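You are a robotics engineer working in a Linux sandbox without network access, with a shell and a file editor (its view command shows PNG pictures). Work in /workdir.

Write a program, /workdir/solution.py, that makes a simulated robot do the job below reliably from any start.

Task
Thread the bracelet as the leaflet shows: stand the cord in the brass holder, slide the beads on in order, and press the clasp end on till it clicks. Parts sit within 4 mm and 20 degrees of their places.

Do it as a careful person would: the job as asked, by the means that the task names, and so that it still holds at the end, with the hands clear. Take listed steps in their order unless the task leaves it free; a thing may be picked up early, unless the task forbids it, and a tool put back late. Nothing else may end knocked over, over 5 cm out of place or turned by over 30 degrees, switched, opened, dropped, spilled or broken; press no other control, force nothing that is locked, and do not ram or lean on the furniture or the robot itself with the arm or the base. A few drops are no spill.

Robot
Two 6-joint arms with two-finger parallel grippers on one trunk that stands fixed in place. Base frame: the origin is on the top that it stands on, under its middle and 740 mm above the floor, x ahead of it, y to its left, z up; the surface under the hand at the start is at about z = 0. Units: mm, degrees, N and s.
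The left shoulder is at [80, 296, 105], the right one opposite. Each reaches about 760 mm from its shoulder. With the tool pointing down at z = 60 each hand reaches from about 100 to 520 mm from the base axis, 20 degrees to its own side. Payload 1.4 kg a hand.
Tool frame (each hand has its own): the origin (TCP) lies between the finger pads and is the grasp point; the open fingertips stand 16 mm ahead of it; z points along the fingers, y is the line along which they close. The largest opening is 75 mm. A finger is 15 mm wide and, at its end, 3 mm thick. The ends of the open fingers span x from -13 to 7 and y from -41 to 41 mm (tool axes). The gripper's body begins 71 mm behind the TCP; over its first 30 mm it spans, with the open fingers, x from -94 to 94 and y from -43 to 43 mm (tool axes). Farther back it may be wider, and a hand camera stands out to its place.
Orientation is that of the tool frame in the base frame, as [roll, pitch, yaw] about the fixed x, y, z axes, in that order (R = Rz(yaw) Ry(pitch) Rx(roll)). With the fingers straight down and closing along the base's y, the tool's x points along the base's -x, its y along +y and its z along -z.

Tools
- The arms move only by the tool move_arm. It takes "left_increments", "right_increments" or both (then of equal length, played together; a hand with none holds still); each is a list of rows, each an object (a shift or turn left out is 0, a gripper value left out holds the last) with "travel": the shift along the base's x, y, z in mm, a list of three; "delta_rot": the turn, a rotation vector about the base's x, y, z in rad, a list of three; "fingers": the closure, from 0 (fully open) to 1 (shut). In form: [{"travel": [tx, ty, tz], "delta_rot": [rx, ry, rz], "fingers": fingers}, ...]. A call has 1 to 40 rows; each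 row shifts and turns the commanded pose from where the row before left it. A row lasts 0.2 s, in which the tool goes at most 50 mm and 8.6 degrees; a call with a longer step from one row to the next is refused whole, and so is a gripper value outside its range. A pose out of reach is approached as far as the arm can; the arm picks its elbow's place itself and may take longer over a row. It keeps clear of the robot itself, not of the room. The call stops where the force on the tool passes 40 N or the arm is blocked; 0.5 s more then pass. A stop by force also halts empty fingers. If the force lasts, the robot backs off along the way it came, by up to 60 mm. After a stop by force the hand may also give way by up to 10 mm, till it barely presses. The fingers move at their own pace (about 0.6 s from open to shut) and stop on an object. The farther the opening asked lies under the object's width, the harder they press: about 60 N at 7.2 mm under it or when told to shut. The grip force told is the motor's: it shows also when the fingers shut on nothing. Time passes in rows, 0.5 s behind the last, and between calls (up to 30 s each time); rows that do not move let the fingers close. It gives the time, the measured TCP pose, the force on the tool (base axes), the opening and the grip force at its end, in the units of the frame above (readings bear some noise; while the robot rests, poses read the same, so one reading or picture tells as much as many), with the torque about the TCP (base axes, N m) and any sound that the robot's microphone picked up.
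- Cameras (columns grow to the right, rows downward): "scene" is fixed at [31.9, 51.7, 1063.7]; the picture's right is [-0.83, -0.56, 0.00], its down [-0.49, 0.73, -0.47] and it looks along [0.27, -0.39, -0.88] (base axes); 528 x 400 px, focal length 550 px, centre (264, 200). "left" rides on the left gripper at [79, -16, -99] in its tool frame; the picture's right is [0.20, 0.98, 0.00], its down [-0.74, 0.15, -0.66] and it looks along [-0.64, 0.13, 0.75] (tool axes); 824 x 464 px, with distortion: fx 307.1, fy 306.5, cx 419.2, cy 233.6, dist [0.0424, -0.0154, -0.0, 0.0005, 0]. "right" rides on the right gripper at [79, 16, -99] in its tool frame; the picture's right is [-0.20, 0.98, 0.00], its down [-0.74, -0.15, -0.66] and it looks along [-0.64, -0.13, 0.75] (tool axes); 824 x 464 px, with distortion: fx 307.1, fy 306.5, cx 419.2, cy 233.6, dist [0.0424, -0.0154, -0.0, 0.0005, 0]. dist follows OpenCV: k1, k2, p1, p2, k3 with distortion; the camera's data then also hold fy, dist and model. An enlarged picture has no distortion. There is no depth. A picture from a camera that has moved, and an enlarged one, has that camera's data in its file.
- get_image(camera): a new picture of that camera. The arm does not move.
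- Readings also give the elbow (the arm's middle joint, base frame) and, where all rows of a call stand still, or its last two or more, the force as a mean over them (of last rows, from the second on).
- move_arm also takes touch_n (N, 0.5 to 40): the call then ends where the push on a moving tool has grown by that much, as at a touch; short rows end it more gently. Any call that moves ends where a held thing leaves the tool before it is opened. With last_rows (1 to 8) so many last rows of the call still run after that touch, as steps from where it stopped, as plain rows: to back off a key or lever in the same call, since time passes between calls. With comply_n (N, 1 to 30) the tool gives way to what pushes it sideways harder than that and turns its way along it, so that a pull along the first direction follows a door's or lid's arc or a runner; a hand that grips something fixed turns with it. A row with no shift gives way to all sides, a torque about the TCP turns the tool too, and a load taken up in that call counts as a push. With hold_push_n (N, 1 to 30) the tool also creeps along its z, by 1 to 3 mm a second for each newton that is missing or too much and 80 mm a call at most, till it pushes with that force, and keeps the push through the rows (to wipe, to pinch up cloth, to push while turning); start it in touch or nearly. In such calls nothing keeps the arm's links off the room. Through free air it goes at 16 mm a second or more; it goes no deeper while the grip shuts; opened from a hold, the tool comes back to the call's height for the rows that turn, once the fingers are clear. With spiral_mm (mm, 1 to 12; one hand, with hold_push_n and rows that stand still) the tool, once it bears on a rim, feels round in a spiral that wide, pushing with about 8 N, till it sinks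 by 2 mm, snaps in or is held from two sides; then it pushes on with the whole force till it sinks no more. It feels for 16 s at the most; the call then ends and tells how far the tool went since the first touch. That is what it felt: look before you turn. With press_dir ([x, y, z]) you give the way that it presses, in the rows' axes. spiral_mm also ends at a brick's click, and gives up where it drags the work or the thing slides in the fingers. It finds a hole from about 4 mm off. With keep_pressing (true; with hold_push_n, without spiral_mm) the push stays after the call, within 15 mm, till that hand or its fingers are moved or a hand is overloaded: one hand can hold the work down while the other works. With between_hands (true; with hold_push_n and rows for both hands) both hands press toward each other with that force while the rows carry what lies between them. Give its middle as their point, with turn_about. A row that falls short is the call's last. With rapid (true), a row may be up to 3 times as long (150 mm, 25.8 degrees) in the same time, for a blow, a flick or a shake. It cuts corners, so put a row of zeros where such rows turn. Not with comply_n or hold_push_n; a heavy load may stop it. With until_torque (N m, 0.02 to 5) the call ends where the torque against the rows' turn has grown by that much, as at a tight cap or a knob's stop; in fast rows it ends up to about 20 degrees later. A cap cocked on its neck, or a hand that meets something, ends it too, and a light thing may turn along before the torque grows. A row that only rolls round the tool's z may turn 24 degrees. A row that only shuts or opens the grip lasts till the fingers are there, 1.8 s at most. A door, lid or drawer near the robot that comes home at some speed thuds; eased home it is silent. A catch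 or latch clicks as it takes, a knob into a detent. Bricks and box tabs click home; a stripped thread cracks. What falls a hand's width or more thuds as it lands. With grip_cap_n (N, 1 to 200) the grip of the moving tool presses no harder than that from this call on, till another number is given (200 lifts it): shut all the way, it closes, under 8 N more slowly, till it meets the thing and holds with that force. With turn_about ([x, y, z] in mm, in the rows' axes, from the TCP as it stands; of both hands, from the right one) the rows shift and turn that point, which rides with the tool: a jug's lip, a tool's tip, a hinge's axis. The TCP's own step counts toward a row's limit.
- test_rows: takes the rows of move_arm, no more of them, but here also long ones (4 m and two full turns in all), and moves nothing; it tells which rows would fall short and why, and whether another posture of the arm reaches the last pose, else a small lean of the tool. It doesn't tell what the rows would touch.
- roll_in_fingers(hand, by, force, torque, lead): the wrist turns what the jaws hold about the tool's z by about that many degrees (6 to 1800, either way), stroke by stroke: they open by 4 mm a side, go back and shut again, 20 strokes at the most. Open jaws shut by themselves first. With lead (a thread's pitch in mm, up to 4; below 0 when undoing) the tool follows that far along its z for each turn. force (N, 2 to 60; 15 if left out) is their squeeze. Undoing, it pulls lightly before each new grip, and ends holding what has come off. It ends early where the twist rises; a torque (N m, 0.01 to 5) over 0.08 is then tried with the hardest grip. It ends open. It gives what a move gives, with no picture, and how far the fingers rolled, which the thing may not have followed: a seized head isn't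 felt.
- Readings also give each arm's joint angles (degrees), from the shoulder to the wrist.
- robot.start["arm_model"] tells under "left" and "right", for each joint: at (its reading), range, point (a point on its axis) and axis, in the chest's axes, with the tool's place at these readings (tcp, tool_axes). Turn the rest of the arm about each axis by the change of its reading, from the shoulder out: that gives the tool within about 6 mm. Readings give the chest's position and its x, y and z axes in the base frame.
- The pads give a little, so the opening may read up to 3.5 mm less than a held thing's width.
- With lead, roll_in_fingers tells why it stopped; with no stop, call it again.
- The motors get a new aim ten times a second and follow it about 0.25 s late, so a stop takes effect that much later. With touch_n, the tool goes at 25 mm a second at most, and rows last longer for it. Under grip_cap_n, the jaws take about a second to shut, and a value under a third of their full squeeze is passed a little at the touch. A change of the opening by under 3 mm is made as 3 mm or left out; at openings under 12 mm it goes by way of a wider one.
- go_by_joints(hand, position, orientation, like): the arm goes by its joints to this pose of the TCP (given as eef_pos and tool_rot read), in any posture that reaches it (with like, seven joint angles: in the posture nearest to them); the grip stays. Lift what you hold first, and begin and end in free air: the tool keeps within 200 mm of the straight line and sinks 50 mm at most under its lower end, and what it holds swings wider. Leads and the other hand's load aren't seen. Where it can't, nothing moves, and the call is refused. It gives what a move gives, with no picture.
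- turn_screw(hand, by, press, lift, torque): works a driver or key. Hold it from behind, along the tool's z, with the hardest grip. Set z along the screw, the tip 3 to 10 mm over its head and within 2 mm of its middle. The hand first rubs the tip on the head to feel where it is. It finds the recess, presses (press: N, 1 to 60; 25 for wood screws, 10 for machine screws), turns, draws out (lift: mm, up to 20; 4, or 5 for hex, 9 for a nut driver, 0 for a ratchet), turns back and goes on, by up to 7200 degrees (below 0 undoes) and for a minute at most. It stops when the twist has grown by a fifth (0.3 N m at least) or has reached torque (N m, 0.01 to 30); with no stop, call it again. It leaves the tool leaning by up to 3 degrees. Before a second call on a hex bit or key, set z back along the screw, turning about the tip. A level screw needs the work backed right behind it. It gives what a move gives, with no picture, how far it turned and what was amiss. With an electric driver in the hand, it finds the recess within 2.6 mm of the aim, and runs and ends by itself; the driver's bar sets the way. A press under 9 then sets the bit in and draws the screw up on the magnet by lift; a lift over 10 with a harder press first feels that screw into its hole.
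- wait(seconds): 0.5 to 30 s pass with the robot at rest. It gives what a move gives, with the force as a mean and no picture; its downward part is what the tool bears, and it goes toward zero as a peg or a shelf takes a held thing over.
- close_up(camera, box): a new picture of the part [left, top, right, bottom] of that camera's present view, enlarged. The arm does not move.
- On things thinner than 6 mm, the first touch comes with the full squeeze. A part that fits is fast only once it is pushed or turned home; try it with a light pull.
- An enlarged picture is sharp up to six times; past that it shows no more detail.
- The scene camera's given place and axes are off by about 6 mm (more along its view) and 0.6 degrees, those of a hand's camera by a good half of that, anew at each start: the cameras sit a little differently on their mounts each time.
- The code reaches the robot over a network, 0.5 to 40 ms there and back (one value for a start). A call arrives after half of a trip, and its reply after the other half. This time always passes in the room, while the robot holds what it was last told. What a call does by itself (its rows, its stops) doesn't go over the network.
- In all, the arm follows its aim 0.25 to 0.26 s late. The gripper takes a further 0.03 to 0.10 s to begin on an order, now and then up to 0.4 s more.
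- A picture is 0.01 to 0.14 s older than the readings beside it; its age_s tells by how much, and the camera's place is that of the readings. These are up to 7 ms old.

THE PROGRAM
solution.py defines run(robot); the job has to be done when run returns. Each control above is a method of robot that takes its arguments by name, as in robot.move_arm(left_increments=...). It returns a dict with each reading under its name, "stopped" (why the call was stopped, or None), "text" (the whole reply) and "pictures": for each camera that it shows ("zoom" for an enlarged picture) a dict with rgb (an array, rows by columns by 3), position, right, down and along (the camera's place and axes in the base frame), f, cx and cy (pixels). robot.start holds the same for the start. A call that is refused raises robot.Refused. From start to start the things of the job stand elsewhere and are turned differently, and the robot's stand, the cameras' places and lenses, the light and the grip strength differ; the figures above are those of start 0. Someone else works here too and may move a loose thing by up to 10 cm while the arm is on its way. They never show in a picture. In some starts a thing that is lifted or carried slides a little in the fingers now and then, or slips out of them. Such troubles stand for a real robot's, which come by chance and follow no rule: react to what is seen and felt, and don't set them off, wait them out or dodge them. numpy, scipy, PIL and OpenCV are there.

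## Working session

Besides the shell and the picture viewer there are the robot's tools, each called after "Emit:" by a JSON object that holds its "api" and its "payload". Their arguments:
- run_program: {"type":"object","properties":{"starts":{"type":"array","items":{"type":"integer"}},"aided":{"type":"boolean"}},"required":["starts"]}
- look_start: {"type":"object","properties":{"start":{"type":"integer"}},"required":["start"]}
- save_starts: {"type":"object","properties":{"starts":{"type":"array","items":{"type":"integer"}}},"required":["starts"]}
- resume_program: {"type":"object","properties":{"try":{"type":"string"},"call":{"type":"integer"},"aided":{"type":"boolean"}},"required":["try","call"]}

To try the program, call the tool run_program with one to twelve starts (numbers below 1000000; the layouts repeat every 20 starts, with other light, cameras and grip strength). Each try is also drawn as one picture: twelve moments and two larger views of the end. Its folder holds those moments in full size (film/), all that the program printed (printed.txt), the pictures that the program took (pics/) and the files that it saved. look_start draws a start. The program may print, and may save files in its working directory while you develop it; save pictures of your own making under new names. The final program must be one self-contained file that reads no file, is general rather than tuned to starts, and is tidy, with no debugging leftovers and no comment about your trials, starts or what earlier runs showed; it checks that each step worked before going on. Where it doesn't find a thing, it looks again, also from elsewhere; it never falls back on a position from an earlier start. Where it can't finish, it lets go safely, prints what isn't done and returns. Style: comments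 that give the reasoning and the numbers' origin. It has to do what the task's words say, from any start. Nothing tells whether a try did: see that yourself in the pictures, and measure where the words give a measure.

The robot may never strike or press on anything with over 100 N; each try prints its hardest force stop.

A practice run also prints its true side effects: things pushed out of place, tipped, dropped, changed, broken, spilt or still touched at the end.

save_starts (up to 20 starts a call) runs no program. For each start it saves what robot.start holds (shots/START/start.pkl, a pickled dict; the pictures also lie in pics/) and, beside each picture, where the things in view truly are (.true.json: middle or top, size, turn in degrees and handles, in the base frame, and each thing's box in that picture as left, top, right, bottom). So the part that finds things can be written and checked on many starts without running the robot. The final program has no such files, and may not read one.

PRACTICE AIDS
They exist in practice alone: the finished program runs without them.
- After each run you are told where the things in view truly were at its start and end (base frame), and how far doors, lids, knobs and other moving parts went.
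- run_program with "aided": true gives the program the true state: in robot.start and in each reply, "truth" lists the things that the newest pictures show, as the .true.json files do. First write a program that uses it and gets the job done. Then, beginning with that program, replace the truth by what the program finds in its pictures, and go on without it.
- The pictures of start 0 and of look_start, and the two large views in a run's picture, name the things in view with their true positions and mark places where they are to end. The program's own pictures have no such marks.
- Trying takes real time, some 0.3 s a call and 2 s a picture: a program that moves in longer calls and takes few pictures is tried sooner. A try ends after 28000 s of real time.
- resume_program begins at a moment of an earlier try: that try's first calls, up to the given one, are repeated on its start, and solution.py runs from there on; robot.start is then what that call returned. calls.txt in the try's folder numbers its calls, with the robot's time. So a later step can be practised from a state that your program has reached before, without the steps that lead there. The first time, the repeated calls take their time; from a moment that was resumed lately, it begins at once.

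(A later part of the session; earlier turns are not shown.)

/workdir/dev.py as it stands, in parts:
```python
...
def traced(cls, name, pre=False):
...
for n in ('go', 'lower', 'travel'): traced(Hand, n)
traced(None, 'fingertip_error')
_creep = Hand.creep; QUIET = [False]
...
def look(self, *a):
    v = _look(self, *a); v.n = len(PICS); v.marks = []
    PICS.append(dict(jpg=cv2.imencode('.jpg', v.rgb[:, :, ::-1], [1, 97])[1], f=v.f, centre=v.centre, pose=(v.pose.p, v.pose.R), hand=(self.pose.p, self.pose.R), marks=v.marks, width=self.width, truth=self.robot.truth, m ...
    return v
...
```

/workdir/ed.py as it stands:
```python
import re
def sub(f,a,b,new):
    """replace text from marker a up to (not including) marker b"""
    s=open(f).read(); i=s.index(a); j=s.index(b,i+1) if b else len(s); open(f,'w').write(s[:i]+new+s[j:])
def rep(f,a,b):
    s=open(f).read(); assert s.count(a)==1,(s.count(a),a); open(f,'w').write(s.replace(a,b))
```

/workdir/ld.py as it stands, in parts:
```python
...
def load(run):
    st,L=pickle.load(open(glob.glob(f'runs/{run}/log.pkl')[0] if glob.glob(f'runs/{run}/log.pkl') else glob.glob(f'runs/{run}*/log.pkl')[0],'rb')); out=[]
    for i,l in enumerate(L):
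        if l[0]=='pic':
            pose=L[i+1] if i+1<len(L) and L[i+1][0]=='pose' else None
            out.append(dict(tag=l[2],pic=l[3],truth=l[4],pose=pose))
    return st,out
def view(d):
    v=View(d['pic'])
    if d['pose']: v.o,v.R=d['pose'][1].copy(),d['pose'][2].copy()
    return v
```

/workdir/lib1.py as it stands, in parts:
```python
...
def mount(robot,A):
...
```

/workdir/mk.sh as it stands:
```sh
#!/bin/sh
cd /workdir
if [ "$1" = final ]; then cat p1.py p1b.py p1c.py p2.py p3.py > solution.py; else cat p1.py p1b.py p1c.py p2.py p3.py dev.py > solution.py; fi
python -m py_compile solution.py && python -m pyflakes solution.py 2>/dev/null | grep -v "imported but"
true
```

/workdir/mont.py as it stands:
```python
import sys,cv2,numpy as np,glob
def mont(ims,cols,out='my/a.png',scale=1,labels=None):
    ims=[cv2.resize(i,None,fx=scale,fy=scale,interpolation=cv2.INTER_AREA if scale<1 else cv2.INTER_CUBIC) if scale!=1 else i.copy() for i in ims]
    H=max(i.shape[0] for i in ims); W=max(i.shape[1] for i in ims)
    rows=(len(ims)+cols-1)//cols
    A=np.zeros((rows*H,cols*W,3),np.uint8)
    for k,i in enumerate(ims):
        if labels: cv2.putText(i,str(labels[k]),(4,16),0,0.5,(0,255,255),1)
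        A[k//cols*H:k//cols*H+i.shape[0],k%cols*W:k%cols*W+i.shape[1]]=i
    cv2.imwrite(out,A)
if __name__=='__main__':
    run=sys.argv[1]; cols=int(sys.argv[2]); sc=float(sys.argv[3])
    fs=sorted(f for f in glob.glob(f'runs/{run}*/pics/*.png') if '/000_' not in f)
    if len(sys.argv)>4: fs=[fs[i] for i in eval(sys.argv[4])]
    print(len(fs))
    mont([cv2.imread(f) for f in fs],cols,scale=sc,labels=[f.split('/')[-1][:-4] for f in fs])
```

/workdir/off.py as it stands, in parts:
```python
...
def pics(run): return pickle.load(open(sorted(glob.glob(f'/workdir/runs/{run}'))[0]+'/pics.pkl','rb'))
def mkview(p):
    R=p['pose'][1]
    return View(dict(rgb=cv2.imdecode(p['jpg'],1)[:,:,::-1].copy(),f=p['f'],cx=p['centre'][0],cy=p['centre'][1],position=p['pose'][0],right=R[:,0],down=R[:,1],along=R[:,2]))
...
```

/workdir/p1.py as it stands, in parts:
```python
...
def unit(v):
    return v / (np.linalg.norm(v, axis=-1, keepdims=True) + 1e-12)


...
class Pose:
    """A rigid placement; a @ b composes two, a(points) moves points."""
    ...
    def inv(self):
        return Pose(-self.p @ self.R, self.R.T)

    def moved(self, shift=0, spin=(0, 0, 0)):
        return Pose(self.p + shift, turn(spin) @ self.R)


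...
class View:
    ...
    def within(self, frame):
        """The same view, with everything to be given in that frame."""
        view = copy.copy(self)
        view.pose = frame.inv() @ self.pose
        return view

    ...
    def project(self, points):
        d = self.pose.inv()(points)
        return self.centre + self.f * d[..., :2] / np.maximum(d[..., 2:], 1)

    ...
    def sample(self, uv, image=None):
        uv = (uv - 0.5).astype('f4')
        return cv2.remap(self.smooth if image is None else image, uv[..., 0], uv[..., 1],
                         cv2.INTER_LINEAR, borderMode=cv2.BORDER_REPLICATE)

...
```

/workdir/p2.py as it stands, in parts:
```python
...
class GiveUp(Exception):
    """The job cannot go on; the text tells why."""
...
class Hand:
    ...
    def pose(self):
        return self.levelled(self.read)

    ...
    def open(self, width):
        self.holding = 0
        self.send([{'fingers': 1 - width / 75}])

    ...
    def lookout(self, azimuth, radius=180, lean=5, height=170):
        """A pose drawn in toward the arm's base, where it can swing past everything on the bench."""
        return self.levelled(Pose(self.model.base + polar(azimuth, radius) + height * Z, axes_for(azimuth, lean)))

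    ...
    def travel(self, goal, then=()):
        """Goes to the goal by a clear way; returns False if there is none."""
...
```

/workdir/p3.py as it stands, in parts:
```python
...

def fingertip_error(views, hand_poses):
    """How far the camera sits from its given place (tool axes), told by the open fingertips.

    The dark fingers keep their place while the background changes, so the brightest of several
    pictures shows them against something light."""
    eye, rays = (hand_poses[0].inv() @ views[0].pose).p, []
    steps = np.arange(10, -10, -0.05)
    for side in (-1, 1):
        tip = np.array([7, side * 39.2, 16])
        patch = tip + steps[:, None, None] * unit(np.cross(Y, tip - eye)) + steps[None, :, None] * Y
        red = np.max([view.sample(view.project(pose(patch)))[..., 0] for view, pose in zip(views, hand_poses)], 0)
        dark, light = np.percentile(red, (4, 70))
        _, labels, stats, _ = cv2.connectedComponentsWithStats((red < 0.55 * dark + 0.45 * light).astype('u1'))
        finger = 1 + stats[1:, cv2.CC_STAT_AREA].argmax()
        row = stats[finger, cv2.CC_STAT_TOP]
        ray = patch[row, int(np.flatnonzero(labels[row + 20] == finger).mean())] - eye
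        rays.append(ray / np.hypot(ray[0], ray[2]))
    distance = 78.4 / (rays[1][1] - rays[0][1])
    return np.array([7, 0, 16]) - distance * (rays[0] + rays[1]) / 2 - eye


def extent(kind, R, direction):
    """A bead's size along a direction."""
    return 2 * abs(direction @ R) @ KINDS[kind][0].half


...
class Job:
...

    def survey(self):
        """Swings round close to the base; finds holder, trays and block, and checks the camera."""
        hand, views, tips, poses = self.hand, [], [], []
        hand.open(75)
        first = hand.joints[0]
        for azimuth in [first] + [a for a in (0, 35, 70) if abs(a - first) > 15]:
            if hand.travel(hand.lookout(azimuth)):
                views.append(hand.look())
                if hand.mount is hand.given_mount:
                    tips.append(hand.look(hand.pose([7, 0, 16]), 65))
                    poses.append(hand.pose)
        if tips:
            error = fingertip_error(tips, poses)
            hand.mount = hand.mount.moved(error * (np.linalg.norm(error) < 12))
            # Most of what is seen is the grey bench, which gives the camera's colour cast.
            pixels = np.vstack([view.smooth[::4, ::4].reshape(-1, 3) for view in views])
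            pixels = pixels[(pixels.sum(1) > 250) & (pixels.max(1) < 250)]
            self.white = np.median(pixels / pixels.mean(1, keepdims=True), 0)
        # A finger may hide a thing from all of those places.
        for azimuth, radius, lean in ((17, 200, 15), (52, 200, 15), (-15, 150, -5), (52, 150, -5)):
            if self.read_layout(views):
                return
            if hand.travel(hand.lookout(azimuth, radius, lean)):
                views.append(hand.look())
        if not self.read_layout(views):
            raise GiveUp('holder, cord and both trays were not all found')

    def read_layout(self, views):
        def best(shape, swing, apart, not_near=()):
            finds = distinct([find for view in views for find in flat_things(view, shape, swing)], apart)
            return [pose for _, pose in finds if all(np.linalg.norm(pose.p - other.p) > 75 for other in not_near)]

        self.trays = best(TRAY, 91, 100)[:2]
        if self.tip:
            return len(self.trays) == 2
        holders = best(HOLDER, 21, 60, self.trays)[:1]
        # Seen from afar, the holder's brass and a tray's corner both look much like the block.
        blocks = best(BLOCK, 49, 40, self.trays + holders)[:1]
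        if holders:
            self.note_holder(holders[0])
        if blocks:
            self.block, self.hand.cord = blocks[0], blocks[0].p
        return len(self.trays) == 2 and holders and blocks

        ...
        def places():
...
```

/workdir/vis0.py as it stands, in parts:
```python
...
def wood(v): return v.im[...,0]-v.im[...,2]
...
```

```bash
cd /workdir; ls runs/033_start78/pics | head -40; ls runs/033_start78/film | head -30; sed -n 38,50p runs/033_start78/calls.txt | cut -c1-200; grep -n "bracelet cord" my/t.txt | head
```

```text
000_left.json
000_left.png
000_right.json
000_right.png
000_scene.json
000_scene.png
004_right.json
004_right.png
005_zoom.json
005_zoom.png
009_right.json
009_right.png
010_zoom.json
010_zoom.png
013_right.json
013_right.png
014_zoom.json
014_zoom.png
019_zoom.json
019_zoom.png
025_zoom.json
025_zoom.png
030_zoom.json
030_zoom.png
032_zoom.json
032_zoom.png
035_zoom.json
035_zoom.png
052_zoom.json
052_zoom.png
059_right.json
059_right.png
063_right.json
063_right.png
066_right.json
066_right.png
071_zoom.json
071_zoom.png
074_zoom.json
074_zoom.png
00_0s.png
01_23s.png
02_48s.png
03_59s.png
04_85s.png
05_101s.png
06_123s.png
07_148s.png
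08_176s.png
09_197s.png
10_236s.png
11_265s.png
38 56.4 s move_arm
39 57.4 s move_arm
40 58.3 s move_arm
41 59.2 s move_arm
42 60.2 s move_arm
43 63.2 s move_arm
44 63.3 s close_up
45 64.3 s move_arm
46 65.6 s move_arm
47 66.5 s move_arm
48 66.6 s test_rows
49 68.7 s move_arm
50 68.8 s get_image
```

```bash
cd /workdir; for d in runs/03[23]_start* runs/029_start*; do echo -n "$d "; grep -m1 -A40 "^ *take_cord" $d/trace.txt | grep -E "^ *(creep|\.[0-9]+ t[0-9.]+ n2 \[0. 0. 0.\])" | head -2 | sed -e 's/F \[.*\] w/w/' | tr '\n' ' '; grep -m1 fingertip_error $d/trace.txt | sed 's/.*= //'; done
```

```text
runs/032_start60     creep [ 0.5  2.  -5. ] -> [0.5 0.2 1.3] in 7      .41 t66.8 n2 [0. 0. 0.] -> [438.0, -249.7, 139.5] w 8.7   [0.2 1.4 0.9]
runs/032_start61     creep [ 2.1  0.2 -5.9] -> [-0.1  0.5  0.9] in 4      .34 t51.3 n2 [0. 0. 0.] -> [450.4, -24.9, 135.2] w 9.0   [ 3.1 -0.6 -0.8]
runs/032_start65     creep [ 1.6  1.1 -5.2] -> [ 0.8 -0.1  0.9] in 4      .34 t54.6 n2 [0. 0. 0.] -> [473.2, -139.9, 131.6] w 8.8   [ 3.6 -1.  -1.5]
runs/032_start67     creep [ 0.1 -1.5 -2.5] -> [ 0.6 -0.  -0.5] in 3      .33 t57.3 n2 [0. 0. 0.] -> [403.8, -64.7, 140.5] w 8.9   [ 0.1  1.8 -0.3]
runs/032_start68     creep [-0.4  0.2 -6.7] -> [0.4 0.6 0.3] in 2      .32 t54.8 n2 [0. 0. 0.] -> [469.3, -123.8, 140.3] w 9.0   [ 1.1 -0.7  0.2]
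runs/032_start72     creep [-1.4 -5.4 -8.2] -> [0.2 0.8 0.5] in 4      .37 t67.5 n2 [0. 0. 0.] -> [384.8, 72.9, 131.7] w 8.9   [-1.8  2.1  2.5]
runs/032_start75     creep [ 1.   0.8 -5.9] -> [ 0. -0.  1.] in 4      .34 t58.3 n2 [0. 0. 0.] -> [428.1, -94.0, 141.4] w 8.9   [-0.3 -0.9  5.9]
runs/032_start77     creep [ 0.2 -2.7 -6.4] -> [-0.   0.2 -0.4] in 3      .33 t53.2 n2 [0. 0. 0.] -> [439.3, -60.0, 147.4] w 8.9   [ 0.1 -1.3  5.2]
runs/033_start64     creep [-0.2  0.  -5.3] -> [-0.1 -0.1  1.1] in 3      .33 t52.1 n2 [0. 0. 0.] -> [459.8, -0.7, 128.6] w 8.8   [0.9 1.2 4.4]
runs/033_start66     creep [ 1.6 -3.6 -6.1] -> [-0.1  0.  -0.5] in 4      .34 t53.2 n2 [0. 0. 0.] -> [294.1, 94.8, 143.6] w 8.8   [ 2.7  0.8 -1.3]
runs/033_start69     creep [ 0.1 -0.3 -3.9] -> [-0.  -0.3  1.2] in 7      .37 t53.0 n2 [0. 0. 0.] -> [371.4, -132.9, 138.5] w 8.8   [-0.8  2.3  0.7]
runs/033_start70     creep [ 0.7 -0.5 -4.7] -> [ 0.3  0.4 -0.2] in 4      .34 t55.0 n2 [0. 0. 0.] -> [448.0, -108.9, 145.1] w 9.0   [-1.5  0.3  1.5]
runs/033_start71     creep [ 0.2 -1.3 -6.4] -> [ 0.1 -0.2 -0.3] in 2      .32 t51.3 n2 [0. 0. 0.] -> [413.2, -97.4, 144.1] w 8.8   [ 1.9 -2.  -2.9]
runs/033_start73     creep [-1.9  4.1 -5. ] -> [-0.2 -0.2 -0.5] in 6      .36 t58.0 n2 [0. 0. 0.] -> [431.2, -92.2, 142.1] w 8.8   [ 2.3  0.  -1.1]
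runs/033_start74     creep [-0.8 -0.3 -3.6] -> [0.3 0.3 0.3] in 3      .33 t57.1 n2 [0. 0. 0.] -> [392.2, -26.9, 128.9] w 9.0   [0.7 5.3 3.8]
runs/033_start76     creep [ 0.4 -3.3 -4.1] -> [-0.6 -0.3 -0.5] in 3      .33 t50.0 n2 [0. 0. 0.] -> [353.7, 26.3, 146.3] w 8.9   [ 1.   3.3 -0.6]
runs/033_start78     creep [-0.  -2.4 -5.7] -> [ 2.4  1.6 -1.2] in 13      .43 t63.2 n2 [0. 0. 0.] -> [380.4, -90.2, 139.9] w 5.6   [-6.6 -6.   6.3]
runs/033_start79     creep [-0.9  1.3 -2.9] -> [0.3 0.2 0.2] in 4      .34 t54.6 n2 [0. 0. 0.] -> [349.7, -16.7, 141.7] w 8.9   [ 1.7 -0.7 -2.7]
runs/029_start26     creep [ 2.4 -3.3 -5. ] -> [ 0.1  0.4 -0.6] in 3      .33 t55.0 n2 [0. 0. 0.] -> [293.3, 93.8, 143.5] w 8.8   [3.4 2.5 0.4]
runs/029_start34     creep [-0.2 -1.3 -5. ] -> [-0.4  0.6  0.7] in 3      .33 t58.0 n2 [0. 0. 0.] -> [389.1, -27.4, 134.7] w 9.0   [ 3.7 -3.2 -5.2]
runs/029_start42     creep [ 0.   0.2 -5.6] -> [0.5 0.5 0.2] in 2      .32 t54.5 n2 [0. 0. 0.] -> [483.8, -101.0, 133.7] w 8.8   [0.3 2.2 3.6]
runs/029_start50     creep [ 1.5 -0.1 -3.4] -> [-0.2  0.4 -0.4] in 3      .33 t55.4 n2 [0. 0. 0.] -> [448.4, -108.6, 144.6] w 9.0   [-2.3 -0.6 -2.5]
runs/029_start56     creep [ 0.7 -3.  -2.6] -> [-0.2 -0.3  0.7] in 4      .34 t55.5 n2 [0. 0. 0.] -> [353.7, 26.3, 144.4] w 9.0   [-0.9  3.9  3. ]
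runs/029_start63     creep [-2.3  0.7 -7.2] -> [-0.1 -0.1  0.5] in 5      .35 t58.0 n2 [0. 0. 0.] -> [380.3, -75.8, 146.3] w 8.9   [-0.2  5.2 -1.8]
```

```bash
cd /workdir; cat > t50.py <<'E'
from off import *
import sys
from mont import mont
P=pics(sys.argv[1]); ims=[]
views=[mkview(P[i]) for i in (1,3,5)]; poses=[Pose(*P[i]['hand']) for i in (1,3,5)]
eye=(poses[0].inv()@views[0].pose).p; steps=np.arange(10,-10,-0.05)
print(fingertip_error(views,poses))
for i in (1,3,5): ims.append(cv2.imdecode(P[i]['jpg'],1))
pp=[]
for side in (-1,1):
    tip=np.array([7,side*39.2,16]); patch=tip+steps[:,None,None]*unit(np.cross(Y,tip-eye))+steps[None,:,None]*Y
    red=np.max([v.sample(v.project(p(patch)))[...,0] for v,p in zip(views,poses)],0)
    dark,light=np.percentile(red,(4,70)); m=(red<0.55*dark+0.45*light)
    im=np.dstack([red,red,np.where(m,255,red)]).astype('u1'); pp.append(im)
ims.append(cv2.resize(np.hstack(pp),(824,464)))
mont(ims,2,scale=0.8,labels=['1','3','5','patches'])
E
python t50.py 033_start78
```

```text
[-6.4 -6.   5.9]
```

View /workdir/my/a.png

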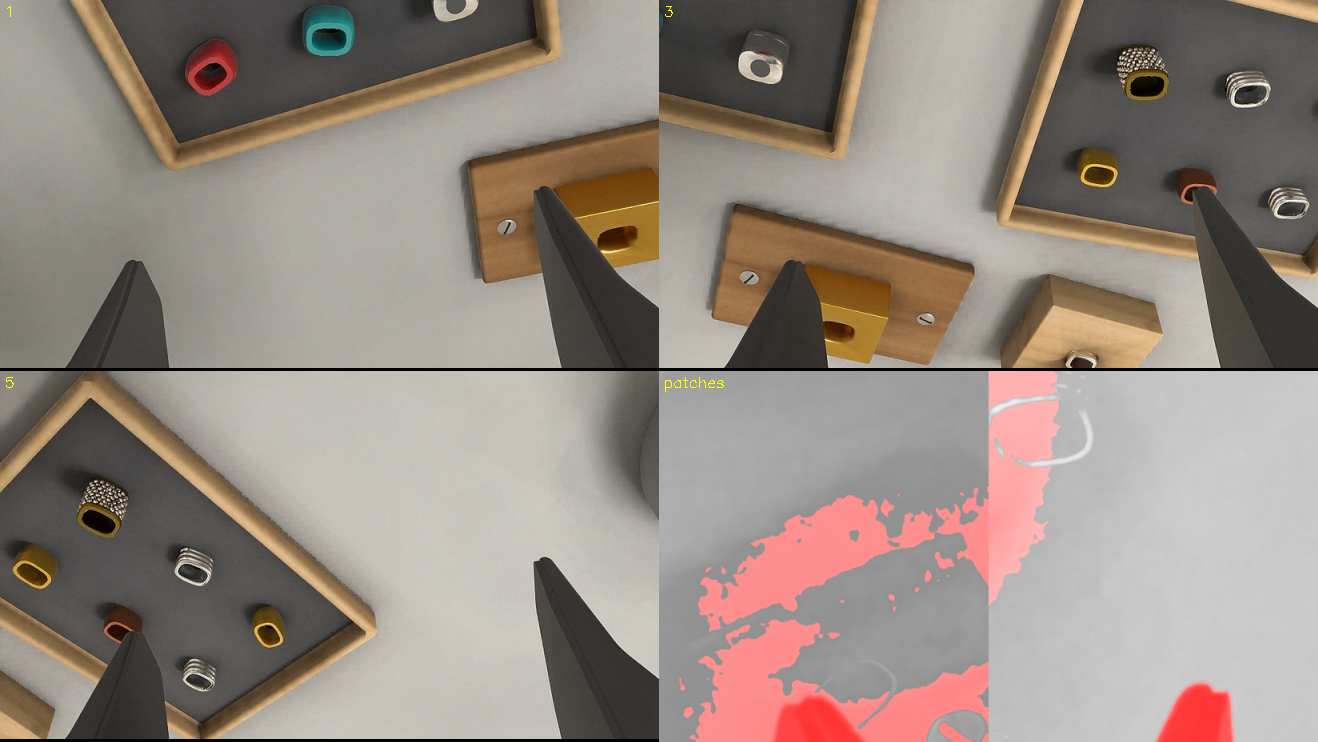

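```bash
cd /workdir; cp p3.py my/p3_v6.py; cat > t51.py <<'E'
from off import *
import sys
from mont import mont
def new(views, hand_poses, dbg=None):
    eye, rays = (hand_poses[0].inv() @ views[0].pose).p, []
    along, across = np.arange(13, -22, -0.05), np.arange(-13, 13, 0.05)
    for side in (-1, 1):
        tip = np.array([7, side * 39.2, 16])
        patch = tip + along[:, None, None] * unit(np.cross(Y, tip - eye)) + across[None, :, None] * Y
        red = np.max([view.sample(view.project(pose(patch)))[..., 0] for view, pose in zip(views, hand_poses)], 0)
        dark, light = np.percentile(red, (3, 70))
        _, labels, stats, _ = cv2.connectedComponentsWithStats((red < 0.6 * dark + 0.4 * light).astype('u1'))
        finger = 1 + stats[1:, cv2.CC_STAT_AREA].argmax()
        row = stats[finger, cv2.CC_STAT_TOP]
        if dbg is not None: dbg.append(np.dstack([red,red,np.where(labels==finger,255,red)]).astype('u1'))
        ray = patch[row, int(np.flatnonzero(labels[row + 20] == finger).mean())] - eye
        rays.append(ray / np.hypot(ray[0], ray[2]))
    distance = 78.4 / (rays[1][1] - rays[0][1])
    return np.array([7, 0, 16]) - distance * (rays[0] + rays[1]) / 2 - eye, rays[0]-rays[1]
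ims=[];labs=[]
for d in sorted(glob.glob('runs/0[23]*_start*/pics.pkl')):
    try: P=pickle.load(open(d,'rb'))
    except Exception: continue
    ix=[i for i in range(1,9,2) if i<len(P) and P[i]['f']>600 and np.allclose(P[i].get('mount',P[0].get('mount',[0]))[0],P[0].get('mount',[0])[0]) and not P[i]['marks']]
    ix=[i for i in ix if abs(P[i]['f']-P[1]['f'])<1]
    if len(ix)<2: print(d,'skip'); continue
    views=[mkview(P[i]) for i in ix]; poses=[Pose(*P[i]['hand']) for i in ix]
    a=fingertip_error(views,poses); dbg=[]; b,r=new(views,poses,dbg)
    flag=np.linalg.norm(a-b)>0.8
    print(d[5:-9],len(ix),a,b,f'{150*np.hypot(r[0],r[2]):.2f}','<<<' if flag else '')
    if flag: ims.append(cv2.resize(np.hstack(dbg),(690,464))); labs.append(d[5:-9])
if ims: mont(ims,4,scale=0.5,labels=labs)
E
python t51.py
```

```text
021_start21 3 [ 0.8 -3.7 -8.3] [ 0.8 -3.6 -8.2] 0.22 
021_start32 3 [ 3.7  1.3 -6.3] [ 3.7  1.3 -6.3] 0.11 
021_start36 3 [ 3.1  4.2 -2.7] [ 3.1  4.2 -2.6] 0.61 
021_start39 3 [ 2.1  3.8 -2.5] [ 2.1  3.8 -2.4] 0.17 
022_start10 3 [-2.3 -1.8  0.3] [-2.3 -1.9  0.5] 0.05 
022_start3 3 [-4.  -1.9  0.6] [-3.9 -1.9  0.6] 0.00 
022_start7 3 [ 3.7  4.8 -3.1] [ 3.7  4.8 -3. ] 0.33 
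024_start13 3 [ 2.8  0.5 -2.7] [ 2.7  0.5 -2.6] 0.06 
024_start3 3 [-4.  -1.8  0.7] [-4.  -1.8  0.8] 0.00 
024_start7 3 [ 3.7  4.8 -3.1] [ 3.7  4.8 -3. ] 0.33 
026_start10 3 [-2.3 -1.9  0.4] [-2.3 -1.8  0.4] 0.05 
026_start13 3 [ 2.8  0.5 -2.7] [ 2.7  0.5 -2.6] 0.06 
026_start25 3 [ 4.4  0.8 -3.3] [ 4.4  0.8 -3.3] 0.06 
026_start3 3 [-4.  -1.9  0.7] [-4.  -1.9  0.7] 0.00 
026_start31 3 [ 2.3  3.1 -5. ] [ 2.3  3.1 -4.9] 0.33 
026_start7 3 [ 3.7  4.8 -3.1] [ 3.7  4.8 -3. ] 0.33 
027_start26 3 [3.4 2.5 0.4] [3.4 2.6 0.5] 0.17 
027_start29 3 [ 3.2  1.3 -6. ] [ 3.2  1.4 -5.9] 0.06 
027_start34 3 [ 3.3 -3.  -3.8] [ 3.3 -3.  -3.8] 1.49 
027_start40 4 [-2.  -0.4  1.7] [-2.  -0.4  1.8] 0.61 
027_start41 3 [ 3.4  1.8 -0.6] [ 3.4  1.8 -0.7] 0.28 
027_start44 3 [-2.9  1.3  0.5] [-2.9  1.3  0.5] 0.39 
027_start55 3 [1.7 3.6 1.2] [1.7 3.6 1.2] 0.44 
027_start59 3 [-0.2  0.9 -0.1] [-0.2  1.  -0.1] 0.28 
029_start26 3 [3.4 2.5 0.4] [3.4 2.6 0.5] 0.11 
029_start34 3 [ 3.7 -3.2 -5.1] [ 3.7 -3.2 -5.1] 2.21 
029_start42 3 [0.1 2.2 3.8] [-0.1  2.3  4.2] 1.88 
029_start50 3 [-2.3 -0.6 -2.5] [-2.3 -0.5 -2.6] 0.77 
029_start56 3 [-0.9  3.9  3. ] [-0.8  3.9  3. ] 0.00 
029_start63 3 [-0.2  5.2 -1.8] [5.5 5.  0.4] 0.22 <<<
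030_start14 3 [ 4.8 -3.6 -5.8] [ 5.  -3.7 -6.1] 1.78 
030_start19 3 [ 4.  -2.4 -5.8] [ 4.  -2.3 -5.8] 0.22 
030_start3 3 [-4.  -1.8  0.7] [-4.1 -1.8  0.8] 0.00 
030_start6 3 [ 0.9  2.6 -6.8] [ 1.   2.6 -6.9] 0.06 
031_start14 3 [ 4.  -3.1 -3.1] [ 4.  -3.1 -3. ] 0.00 
031_start19 3 [ 4.  -2.4 -5.7] [ 4.  -2.3 -5.8] 0.22 
031_start3 3 [-4.  -1.9  0.6] [-3.9 -1.9  0.6] 0.00 
031_start6 3 [ 0.9  2.6 -6.8] [ 0.9  2.6 -6.8] 0.06 
032_start60 4 [0.2 1.4 0.9] [0.2 1.5 0.9] 0.06 
032_start61 3 [ 3.1 -0.6 -0.8] [ 3.1 -0.6 -0.8] 0.06 
032_start65 3 [ 3.6 -1.  -1.5] [ 3.6 -1.  -1.4] 0.11 
032_start67 3 [ 0.1  1.8 -0.3] [ 0.1  1.9 -0.3] 0.44 
032_start68 3 [ 1.1 -0.7  0.2] [ 1.2 -0.7  0.2] 0.11 
032_start72 3 [-1.8  2.1  2.5] [-1.8  2.1  2.6] 0.55 
032_start75 3 [-0.3 -0.9  5.9] [-0.3 -0.9  6. ] 0.00 
032_start77 3 [ 0.1 -1.3  5.2] [ 0.1 -1.3  5.3] 0.06 
033_start64 3 [0.9 1.2 4.4] [1.  1.3 4.4] 0.39 
033_start66 3 [ 2.7  0.8 -1.3] [ 2.8  0.9 -1.3] 0.28 
033_start69 3 [-0.8  2.3  0.7] [-0.8  2.3  0.7] 0.22 
033_start70 3 [-1.5  0.3  1.5] [-1.5  0.3  1.4] 0.55 
033_start71 3 [ 1.9 -2.  -2.9] [ 1.9 -2.  -2.8] 0.17 
033_start73 3 [ 2.3  0.  -1.1] [ 2.3  0.1 -1.1] 0.22 
033_start74 3 [0.7 5.3 3.8] [0.6 5.3 3.9] 0.50 
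033_start76 3 [ 1.   3.3 -0.6] [ 1.1  3.3 -0.6] 0.17 
033_start78 3 [-6.4 -6.   5.9] [10.   1.9 -1.7] 0.72 <<<
033_start79 3 [ 1.7 -0.7 -2.7] [ 1.8 -0.6 -2.7] 0.28 
```

```bash
cd /workdir; sed -i 's/flag=np.linalg.norm(a-b)>0.8/flag=np.linalg.norm(a-b)>0.8 or 150*np.hypot(r[0],r[2])>1.4/' t51.py; sed -i 's/mont(ims,4,scale=0.5/mont(ims,3,scale=0.7/' t51.py; python t51.py | grep '<<<'
```

```text
027_start34 3 [ 3.3 -3.  -3.8] [ 3.3 -3.  -3.8] 1.49 <<<
029_start34 3 [ 3.7 -3.2 -5.1] [ 3.7 -3.2 -5.1] 2.21 <<<
029_start42 3 [0.1 2.2 3.8] [-0.1  2.3  4.2] 1.88 <<<
029_start63 3 [-0.2  5.2 -1.8] [5.5 5.  0.4] 0.22 <<<
030_start14 3 [ 4.8 -3.6 -5.8] [ 5.  -3.7 -6.1] 1.78 <<<
033_start78 3 [-6.4 -6.   5.9] [10.   1.9 -1.7] 0.72 <<<
```

View /workdir/my/a.png

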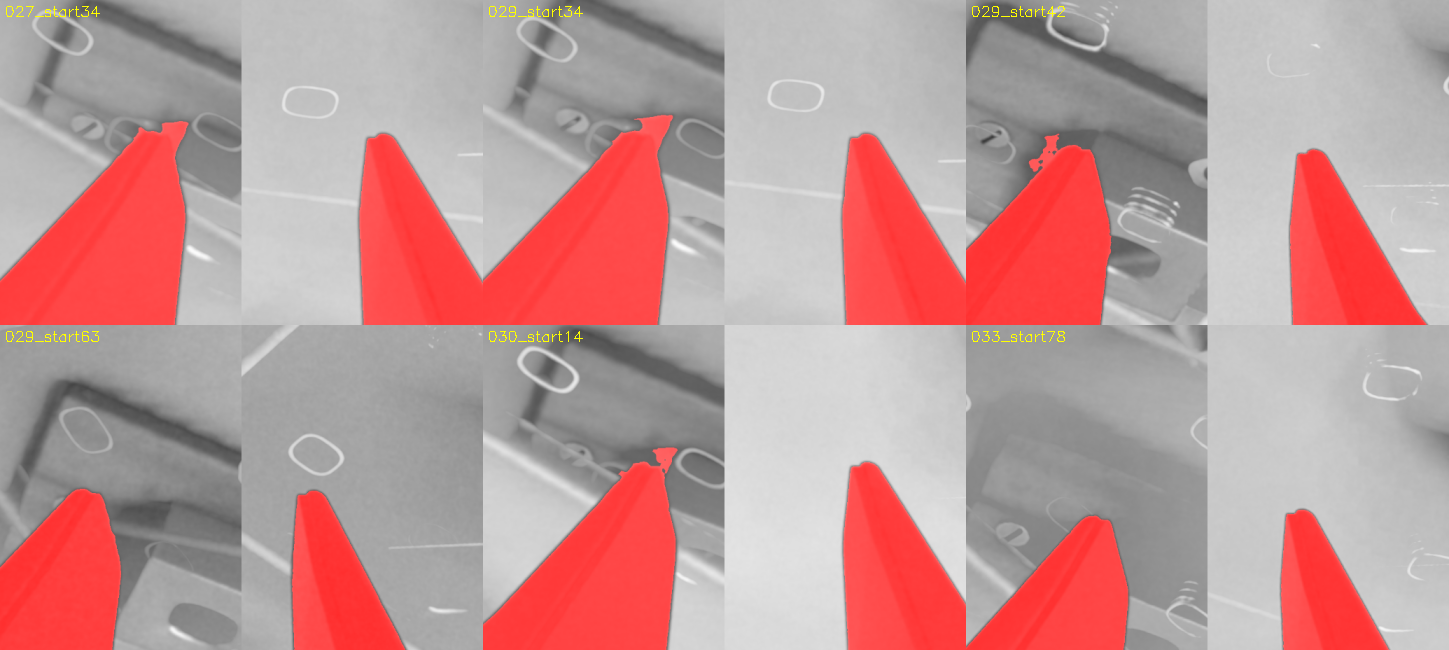

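```bash
cd /workdir; cat > t52.py <<'E'
from off import *
from mont import mont
def patches(views, hand_poses):
    eye = (hand_poses[0].inv() @ views[0].pose).p; out=[]
    along, across = np.arange(13, -22, -0.05), np.arange(-13, 13, 0.05)
    for side in (-1, 1):
        tip = np.array([7, side * 39.2, 16])
        patch = tip + along[:, None, None] * unit(np.cross(Y, tip - eye)) + across[None, :, None] * Y
        out.append((patch,np.array([view.sample(view.project(pose(patch))) for view, pose in zip(views, hand_poses)])))
    return eye,out
def est(eye,out,mode,k):
    rays=[]
    for patch,S in out:
        red=S[...,0].max(0)
        if mode=='b': red=red+(S[...,0]-S[...,2]).max(0).clip(0)
        if mode=='c': red=red+np.ptp(S[...,0],axis=0)
        dark, light = np.percentile(red, (3, 70))
        m=(red < dark + k*(light-dark)).astype('u1')
        _, labels, stats, _ = cv2.connectedComponentsWithStats(m)
        finger = 1 + stats[1:, cv2.CC_STAT_AREA].argmax()
        row = stats[finger, cv2.CC_STAT_TOP]
        ray = patch[row, int(np.flatnonzero(labels[row + 20] == finger).mean())] - eye
        rays.append(ray / np.hypot(ray[0], ray[2]))
    distance = 78.4 / (rays[1][1] - rays[0][1]); r=rays[0]-rays[1]
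    return np.array([7, 0, 16]) - distance * (rays[0] + rays[1]) / 2 - eye, 150*np.hypot(r[0],r[2])
modes=[('a',.4),('a',.33),('a',.27),('b',.4),('b',.3),('c',.3)]; R=[];N=[]
for d in sorted(glob.glob('runs/0[23]*_start*/pics.pkl')):
    P=pickle.load(open(d,'rb'))
    ix=[i for i in range(1,9,2) if i<len(P) and P[i]['f']>600 and np.allclose(P[i].get('mount',P[0].get('mount',[0]))[0],P[0].get('mount',[0])[0]) and not P[i]['marks']]
    ix=[i for i in ix if abs(P[i]['f']-P[1]['f'])<1]
    if len(ix)<2: continue
    eye,out=patches([mkview(P[i]) for i in ix],[Pose(*P[i]['hand']) for i in ix])
    R.append([np.r_[est(eye,out,*m)] for m in modes]); N.append(d[5:-9])
R=np.array(R); np.set_printoptions(precision=2)
med=np.median(R[:,:,:3],1)
for j,m in enumerate(modes):
    dev=np.linalg.norm(R[:,j,:3]-med,axis=1); print(m,'mismatch top',np.sort(R[:,j,3])[-5:],'dev top',np.sort(dev)[-5:],[N[i] for i in np.argsort(dev)[-2:]],'bias',np.median(R[:,j,:3]-R[:,0,:3],0))
E
python t52.py
```

```text
('a', 0.4) mismatch top [0.77 1.49 1.78 1.88 2.21] dev top [0.17 0.71 0.76 4.3  4.4 ] ['029_start42', '030_start14'] bias [0. 0. 0.]
('a', 0.33) mismatch top [0.66 0.77 0.78 1.44 2.1 ] dev top [0.13 0.16 0.16 0.16 0.52] ['031_start3', '027_start34'] bias [0.02 0.   0.01]
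('a', 0.27) mismatch top [0.61 0.72 0.77 1.33 2.05] dev top [0.1  0.1  0.14 0.17 0.18] ['033_start64', '029_start34'] bias [0.04 0.   0.03]
('b', 0.4) mismatch top [0.72 0.72 0.78 1.22 1.82] dev top [0.13 0.14 0.23 0.61 0.65] ['027_start34', '029_start34'] bias [0.   0.   0.01]
('b', 0.3) mismatch top [0.55 0.66 0.66 0.72 0.78] dev top [0.18 0.18 0.19 1.95 4.34] ['027_start34', '029_start34'] bias [0.02 0.   0.1 ]
('c', 0.3) mismatch top [0.67 0.72 1.22 1.38 1.99] dev top [0.13 0.14 0.15 0.25 2.68] ['029_start34', '030_start14'] bias [0.   0.   0.03]
```

```bash
cd /workdir; python - <<'E'
from ed import rep
rep('t52.py',"        if mode=='c'","        if mode=='d': red=(2*S[...,0]-S[...,2]).max(0)\n        if mode=='c'")
rep('t52.py',"modes=[('a',.4),('a',.33),('a',.27),('b',.4),('b',.3),('c',.3)]","modes=[('b',.3),('b',.25),('d',.35),('d',.3),('d',.25),('d',.2)]")
E
python t52.py
```

```text
('b', 0.3) mismatch top [0.55 0.66 0.66 0.72 0.78] dev top [0.11 0.12 0.15 0.28 0.32] ['029_start34', '027_start34'] bias [0. 0. 0.]
('b', 0.25) mismatch top [0.55 0.66 0.72 0.72 0.77] dev top [0.1  0.1  0.14 0.2  0.41] ['029_start34', '027_start34'] bias [0.02 0.   0.01]
('d', 0.35) mismatch top [0.77 0.77 1.49 1.5  1.82] dev top [0.38 0.58 0.6  3.54 3.79] ['030_start14', '029_start34'] bias [ 0.    0.   -0.01]
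('d', 0.3) mismatch top [0.77 0.77 1.11 1.27 1.33] dev top [0.15 0.28 0.34 1.1  3.43] ['029_start34', '030_start14'] bias [ 0.02 -0.    0.  ]
('d', 0.25) mismatch top [0.66 0.67 0.72 0.77 0.77] dev top [0.09 0.1  0.1  0.1  0.1 ] ['031_start3', '021_start21'] bias [ 0.04 -0.    0.03]
('d', 0.2) mismatch top [0.61 0.67 0.72 0.77 0.77] dev top [0.13 0.15 0.15 0.18 0.19] ['027_start59', '033_start70'] bias [ 0.04 -0.    0.06]
```

```bash
cd /workdir; python - <<'E'
import re
s=open('p3.py').read()
a=s.index('def fingertip_error'); b=s.index('def extent(')
s=s[:a]+'''def camera_error(views):
    """How far the camera sits from its given place, told by the open fingertips; None if the two
    disagree. The views and the result are in the tool's frame.

    The dark grey fingers keep their place while the background changes, so the lightest and
    warmest of several pictures shows them against bench or wood."""
    eye, rays = views[0].pose.p, []
    # The tip may be 13 mm off its place, and some of the finger under it has to show even then.
    along, across = np.arange(13, -22, -0.05), np.arange(-13, 13, 0.05)
    for side in (-1, 1):
        tip = np.array([7, side * 39.2, 16])
        patch = tip + along[:, None, None] * unit(np.cross(Y, tip - eye)) + across[None, :, None] * Y
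        glow = np.max([view.sample(view.project(patch)) @ (2, 0, -1) for view in views], 0)
        dark, light = np.percentile(glow, (3, 70))
        _, labels, stats, _ = cv2.connectedComponentsWithStats((glow <= 0.77 * dark + 0.23 * light).astype('u1'))
        finger = 1 + stats[1:, cv2.CC_STAT_AREA].argmax()
        row = stats[finger, cv2.CC_STAT_TOP]
        ray = patch[row, int(np.nonzero(labels[row + 18:row + 23] == finger)[1].mean())] - eye
        rays.append(ray / np.hypot(ray[0], ray[2]))
    distance = 78.4 / (rays[1][1] - rays[0][1])
    error = np.array([7, 0, 16]) - distance * (rays[0] + rays[1]) / 2 - eye
    return error if distance * np.hypot(*(rays[0] - rays[1])[::2]) < 1.1 and np.linalg.norm(error) < 18 else None


'''+s[b:]
a=s.index('    def survey(self)'); b=s.index('    def read_layout')
s=s[:a]+'''    def survey(self):
        """Swings round close to the base; finds holder, trays and block, and checks the camera."""
        hand, views, tips = self.hand, [], []
        hand.open(75)
        first = hand.joints[0]
        sweep = [(first,)] + [(azimuth,) for azimuth in (0, 35, 70) if abs(azimuth - first) > 15]
        # A finger may hide a thing from all of those places.
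        others = [(17, 200, 15), (52, 200, 15), (-15, 150, -5), (52, 150, -5)]
        for count, stand in enumerate(sweep + others, 1):
            if hand.travel(hand.lookout(*stand)):
                views.append(hand.look())
                if hand.mount is hand.given_mount:
                    tips.append(hand.look(hand.pose([7, 0, 16]), 65).within(hand.pose))
            if count >= len(sweep) and self.check_camera(views, tips) and self.read_layout(views):
                return
        if not self.read_layout(views):
            raise GiveUp('holder, cord and both trays were not all found')

    def check_camera(self, views, tips):
        """Learns the camera's colour cast and, once, its true place; returns whether that is known."""
        hand = self.hand
        if tips and hand.mount is hand.given_mount:
            # Most of what is seen is the grey bench.
            pixels = np.vstack([view.smooth[::4, ::4].reshape(-1, 3) for view in views])
            pixels = pixels[(pixels.sum(1) > 250) & (pixels.max(1) < 250)]
            self.white = np.median(pixels / pixels.mean(1, keepdims=True), 0)
            error = camera_error(tips)
            if error is not None:
                hand.mount = hand.mount.moved(error)
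        return hand.mount is not hand.given_mount

'''+s[b:]
open('p3.py','w').write(s)
s=open('dev.py').read().replace("traced(None, 'fingertip_error')","traced(None, 'camera_error')"); open('dev.py','w').write(s)
E
cat > t53.py <<'E'
from off import *
for d in sorted(glob.glob('runs/0[23]*_start*/pics.pkl')):
    P=pickle.load(open(d,'rb'))
    ix=[i for i in range(1,9,2) if i<len(P) and P[i]['f']>600 and np.allclose(P[i].get('mount',P[0].get('mount',[0]))[0],P[0].get('mount',[0])[0]) and not P[i]['marks']]
    ix=[i for i in ix if abs(P[i]['f']-P[1]['f'])<1]
    V=[mkview(P[i]).within(Pose(*P[i]['hand'])) for i in ix]
    print(d[5:-9],camera_error(V),'| singles',*[camera_error([v]) for v in V])
E
python t53.py | awk 'NR%2==1 || /start(78|63|34|14|42)/' ; grep -n fingertip_error *.py *.sh | grep -v '^t5' | head
```

```text
021_start21 [ 0.9 -3.6 -8.1] | singles [ 0.9 -3.6 -8.2] None [ 1.  -3.7 -8.4]
021_start36 [ 3.2  4.2 -2.6] | singles None [ 2.9  4.3 -1.8] [ 3.1  4.2 -2.5]
022_start10 [-2.2 -1.8  0.4] | singles None [-2.2 -1.8  0.6] [-2.3 -1.9  0.5]
022_start7 [ 3.8  4.8 -2.9] | singles [ 3.7  4.9 -2.8] [ 3.9  4.9 -3. ] [ 3.6  4.9 -2.7]
024_start3 [-4.  -1.8  1. ] | singles None [-3.9 -1.8  0.8] [-4.2 -1.7  1.3]
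026_start10 [-2.2 -1.9  0.5] | singles None [-2.3 -1.9  0.7] [-2.3 -1.9  0.5]
026_start25 [ 4.4  0.9 -3.1] | singles [ 4.4  0.9 -3.1] None [ 4.   0.9 -2.5]
026_start31 [ 2.3  3.1 -4.9] | singles [ 2.3  3.1 -4.9] [ 2.6  3.3 -5.1] [ 2.1  3.2 -4.5]
027_start26 [3.4 2.5 0.8] | singles None None [3.4 2.5 0.8]
027_start34 [ 2.6 -2.6 -1.6] | singles None None None
027_start41 [ 3.4  1.8 -0.5] | singles [ 3.4  1.8 -0.5] [ 3.5  1.9 -0.5] [3.1 1.9 0.1]
027_start55 [1.7 3.6 1.4] | singles None [1.8 3.6 1.4] [1.7 3.6 1.3]
029_start26 [3.4 2.5 0.8] | singles None None [3.1 2.6 1.3]
029_start34 [ 2.6 -2.6 -1.4] | singles None None None
029_start42 [2.7 1.6 1.2] | singles None [3.  1.8 0.8] [2.5 1.7 1.6]
029_start56 [-0.8  3.9  3.1] | singles [-0.7  4.   2.9] None [-0.7  3.9  3.1]
029_start63 [5.5 5.1 0.6] | singles None [5.4 5.  0.8] [5.2 5.1 1. ]
030_start14 [ 3.6 -2.9 -2.1] | singles None [ 3.6 -2.9 -2.3] [ 3.5 -2.9 -2. ]
030_start3 [-4.  -1.8  1. ] | singles None [-3.9 -1.8  0.9] [-4.1 -1.8  1.1]
031_start14 [ 3.7 -2.9 -2.2] | singles None [ 3.6 -2.9 -2. ] [ 3.6 -2.9 -2.2]
031_start3 [-3.9 -1.8  0.8] | singles None [-3.9 -1.8  0.8] [-4.2 -1.8  1.2]
032_start60 [0.2 1.4 1.1] | singles [0.3 1.4 1. ] [0.1 1.5 1.2] [0.2 1.4 1.1] [0.2 1.4 1.1]
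032_start65 [ 3.7 -1.  -1.4] | singles [ 3.7 -0.9 -1.5] [ 3.8 -1.  -1.3] [ 3.3 -0.9 -0.7]
032_start68 [ 1.1 -0.7  0.5] | singles [ 1.2 -0.7  0.3] [ 1.1 -0.7  0.5] [ 1.  -0.6  0.8]
032_start75 [-0.2 -0.9  6. ] | singles None None [-0.3 -0.8  6.1]
033_start64 [0.9 1.2 4.5] | singles [0.9 1.2 4.5] [1.  1.2 4.5] [0.9 1.2 4.5]
033_start69 [-0.8  2.3  0.8] | singles [-0.8  2.3  0.7] [-0.7  2.3  0.9] [-0.8  2.3  0.9]
033_start71 [ 2.  -1.9 -2.7] | singles [ 2.  -1.9 -2.8] [ 2.4 -1.7 -3.1] [ 1.5 -1.8 -1.9]
033_start74 [0.7 5.3 4. ] | singles None None [0.7 5.4 4.1]
033_start78 [10.1  1.9 -1.6] | singles [10.   2.  -1.6] [10.1  2.  -1.7] [ 9.6  2.1 -0.9]
solution.py:734:def fingertip_error(views, hand_poses):
solution.py:883:            error = fingertip_error(tips, poses)
solution.py:1492:traced(None, 'fingertip_error')
```

```bash
cd /workdir; ./mk.sh; python -c "import ast;ast.parse(open('solution.py').read())"
```

```text
(no output)
```

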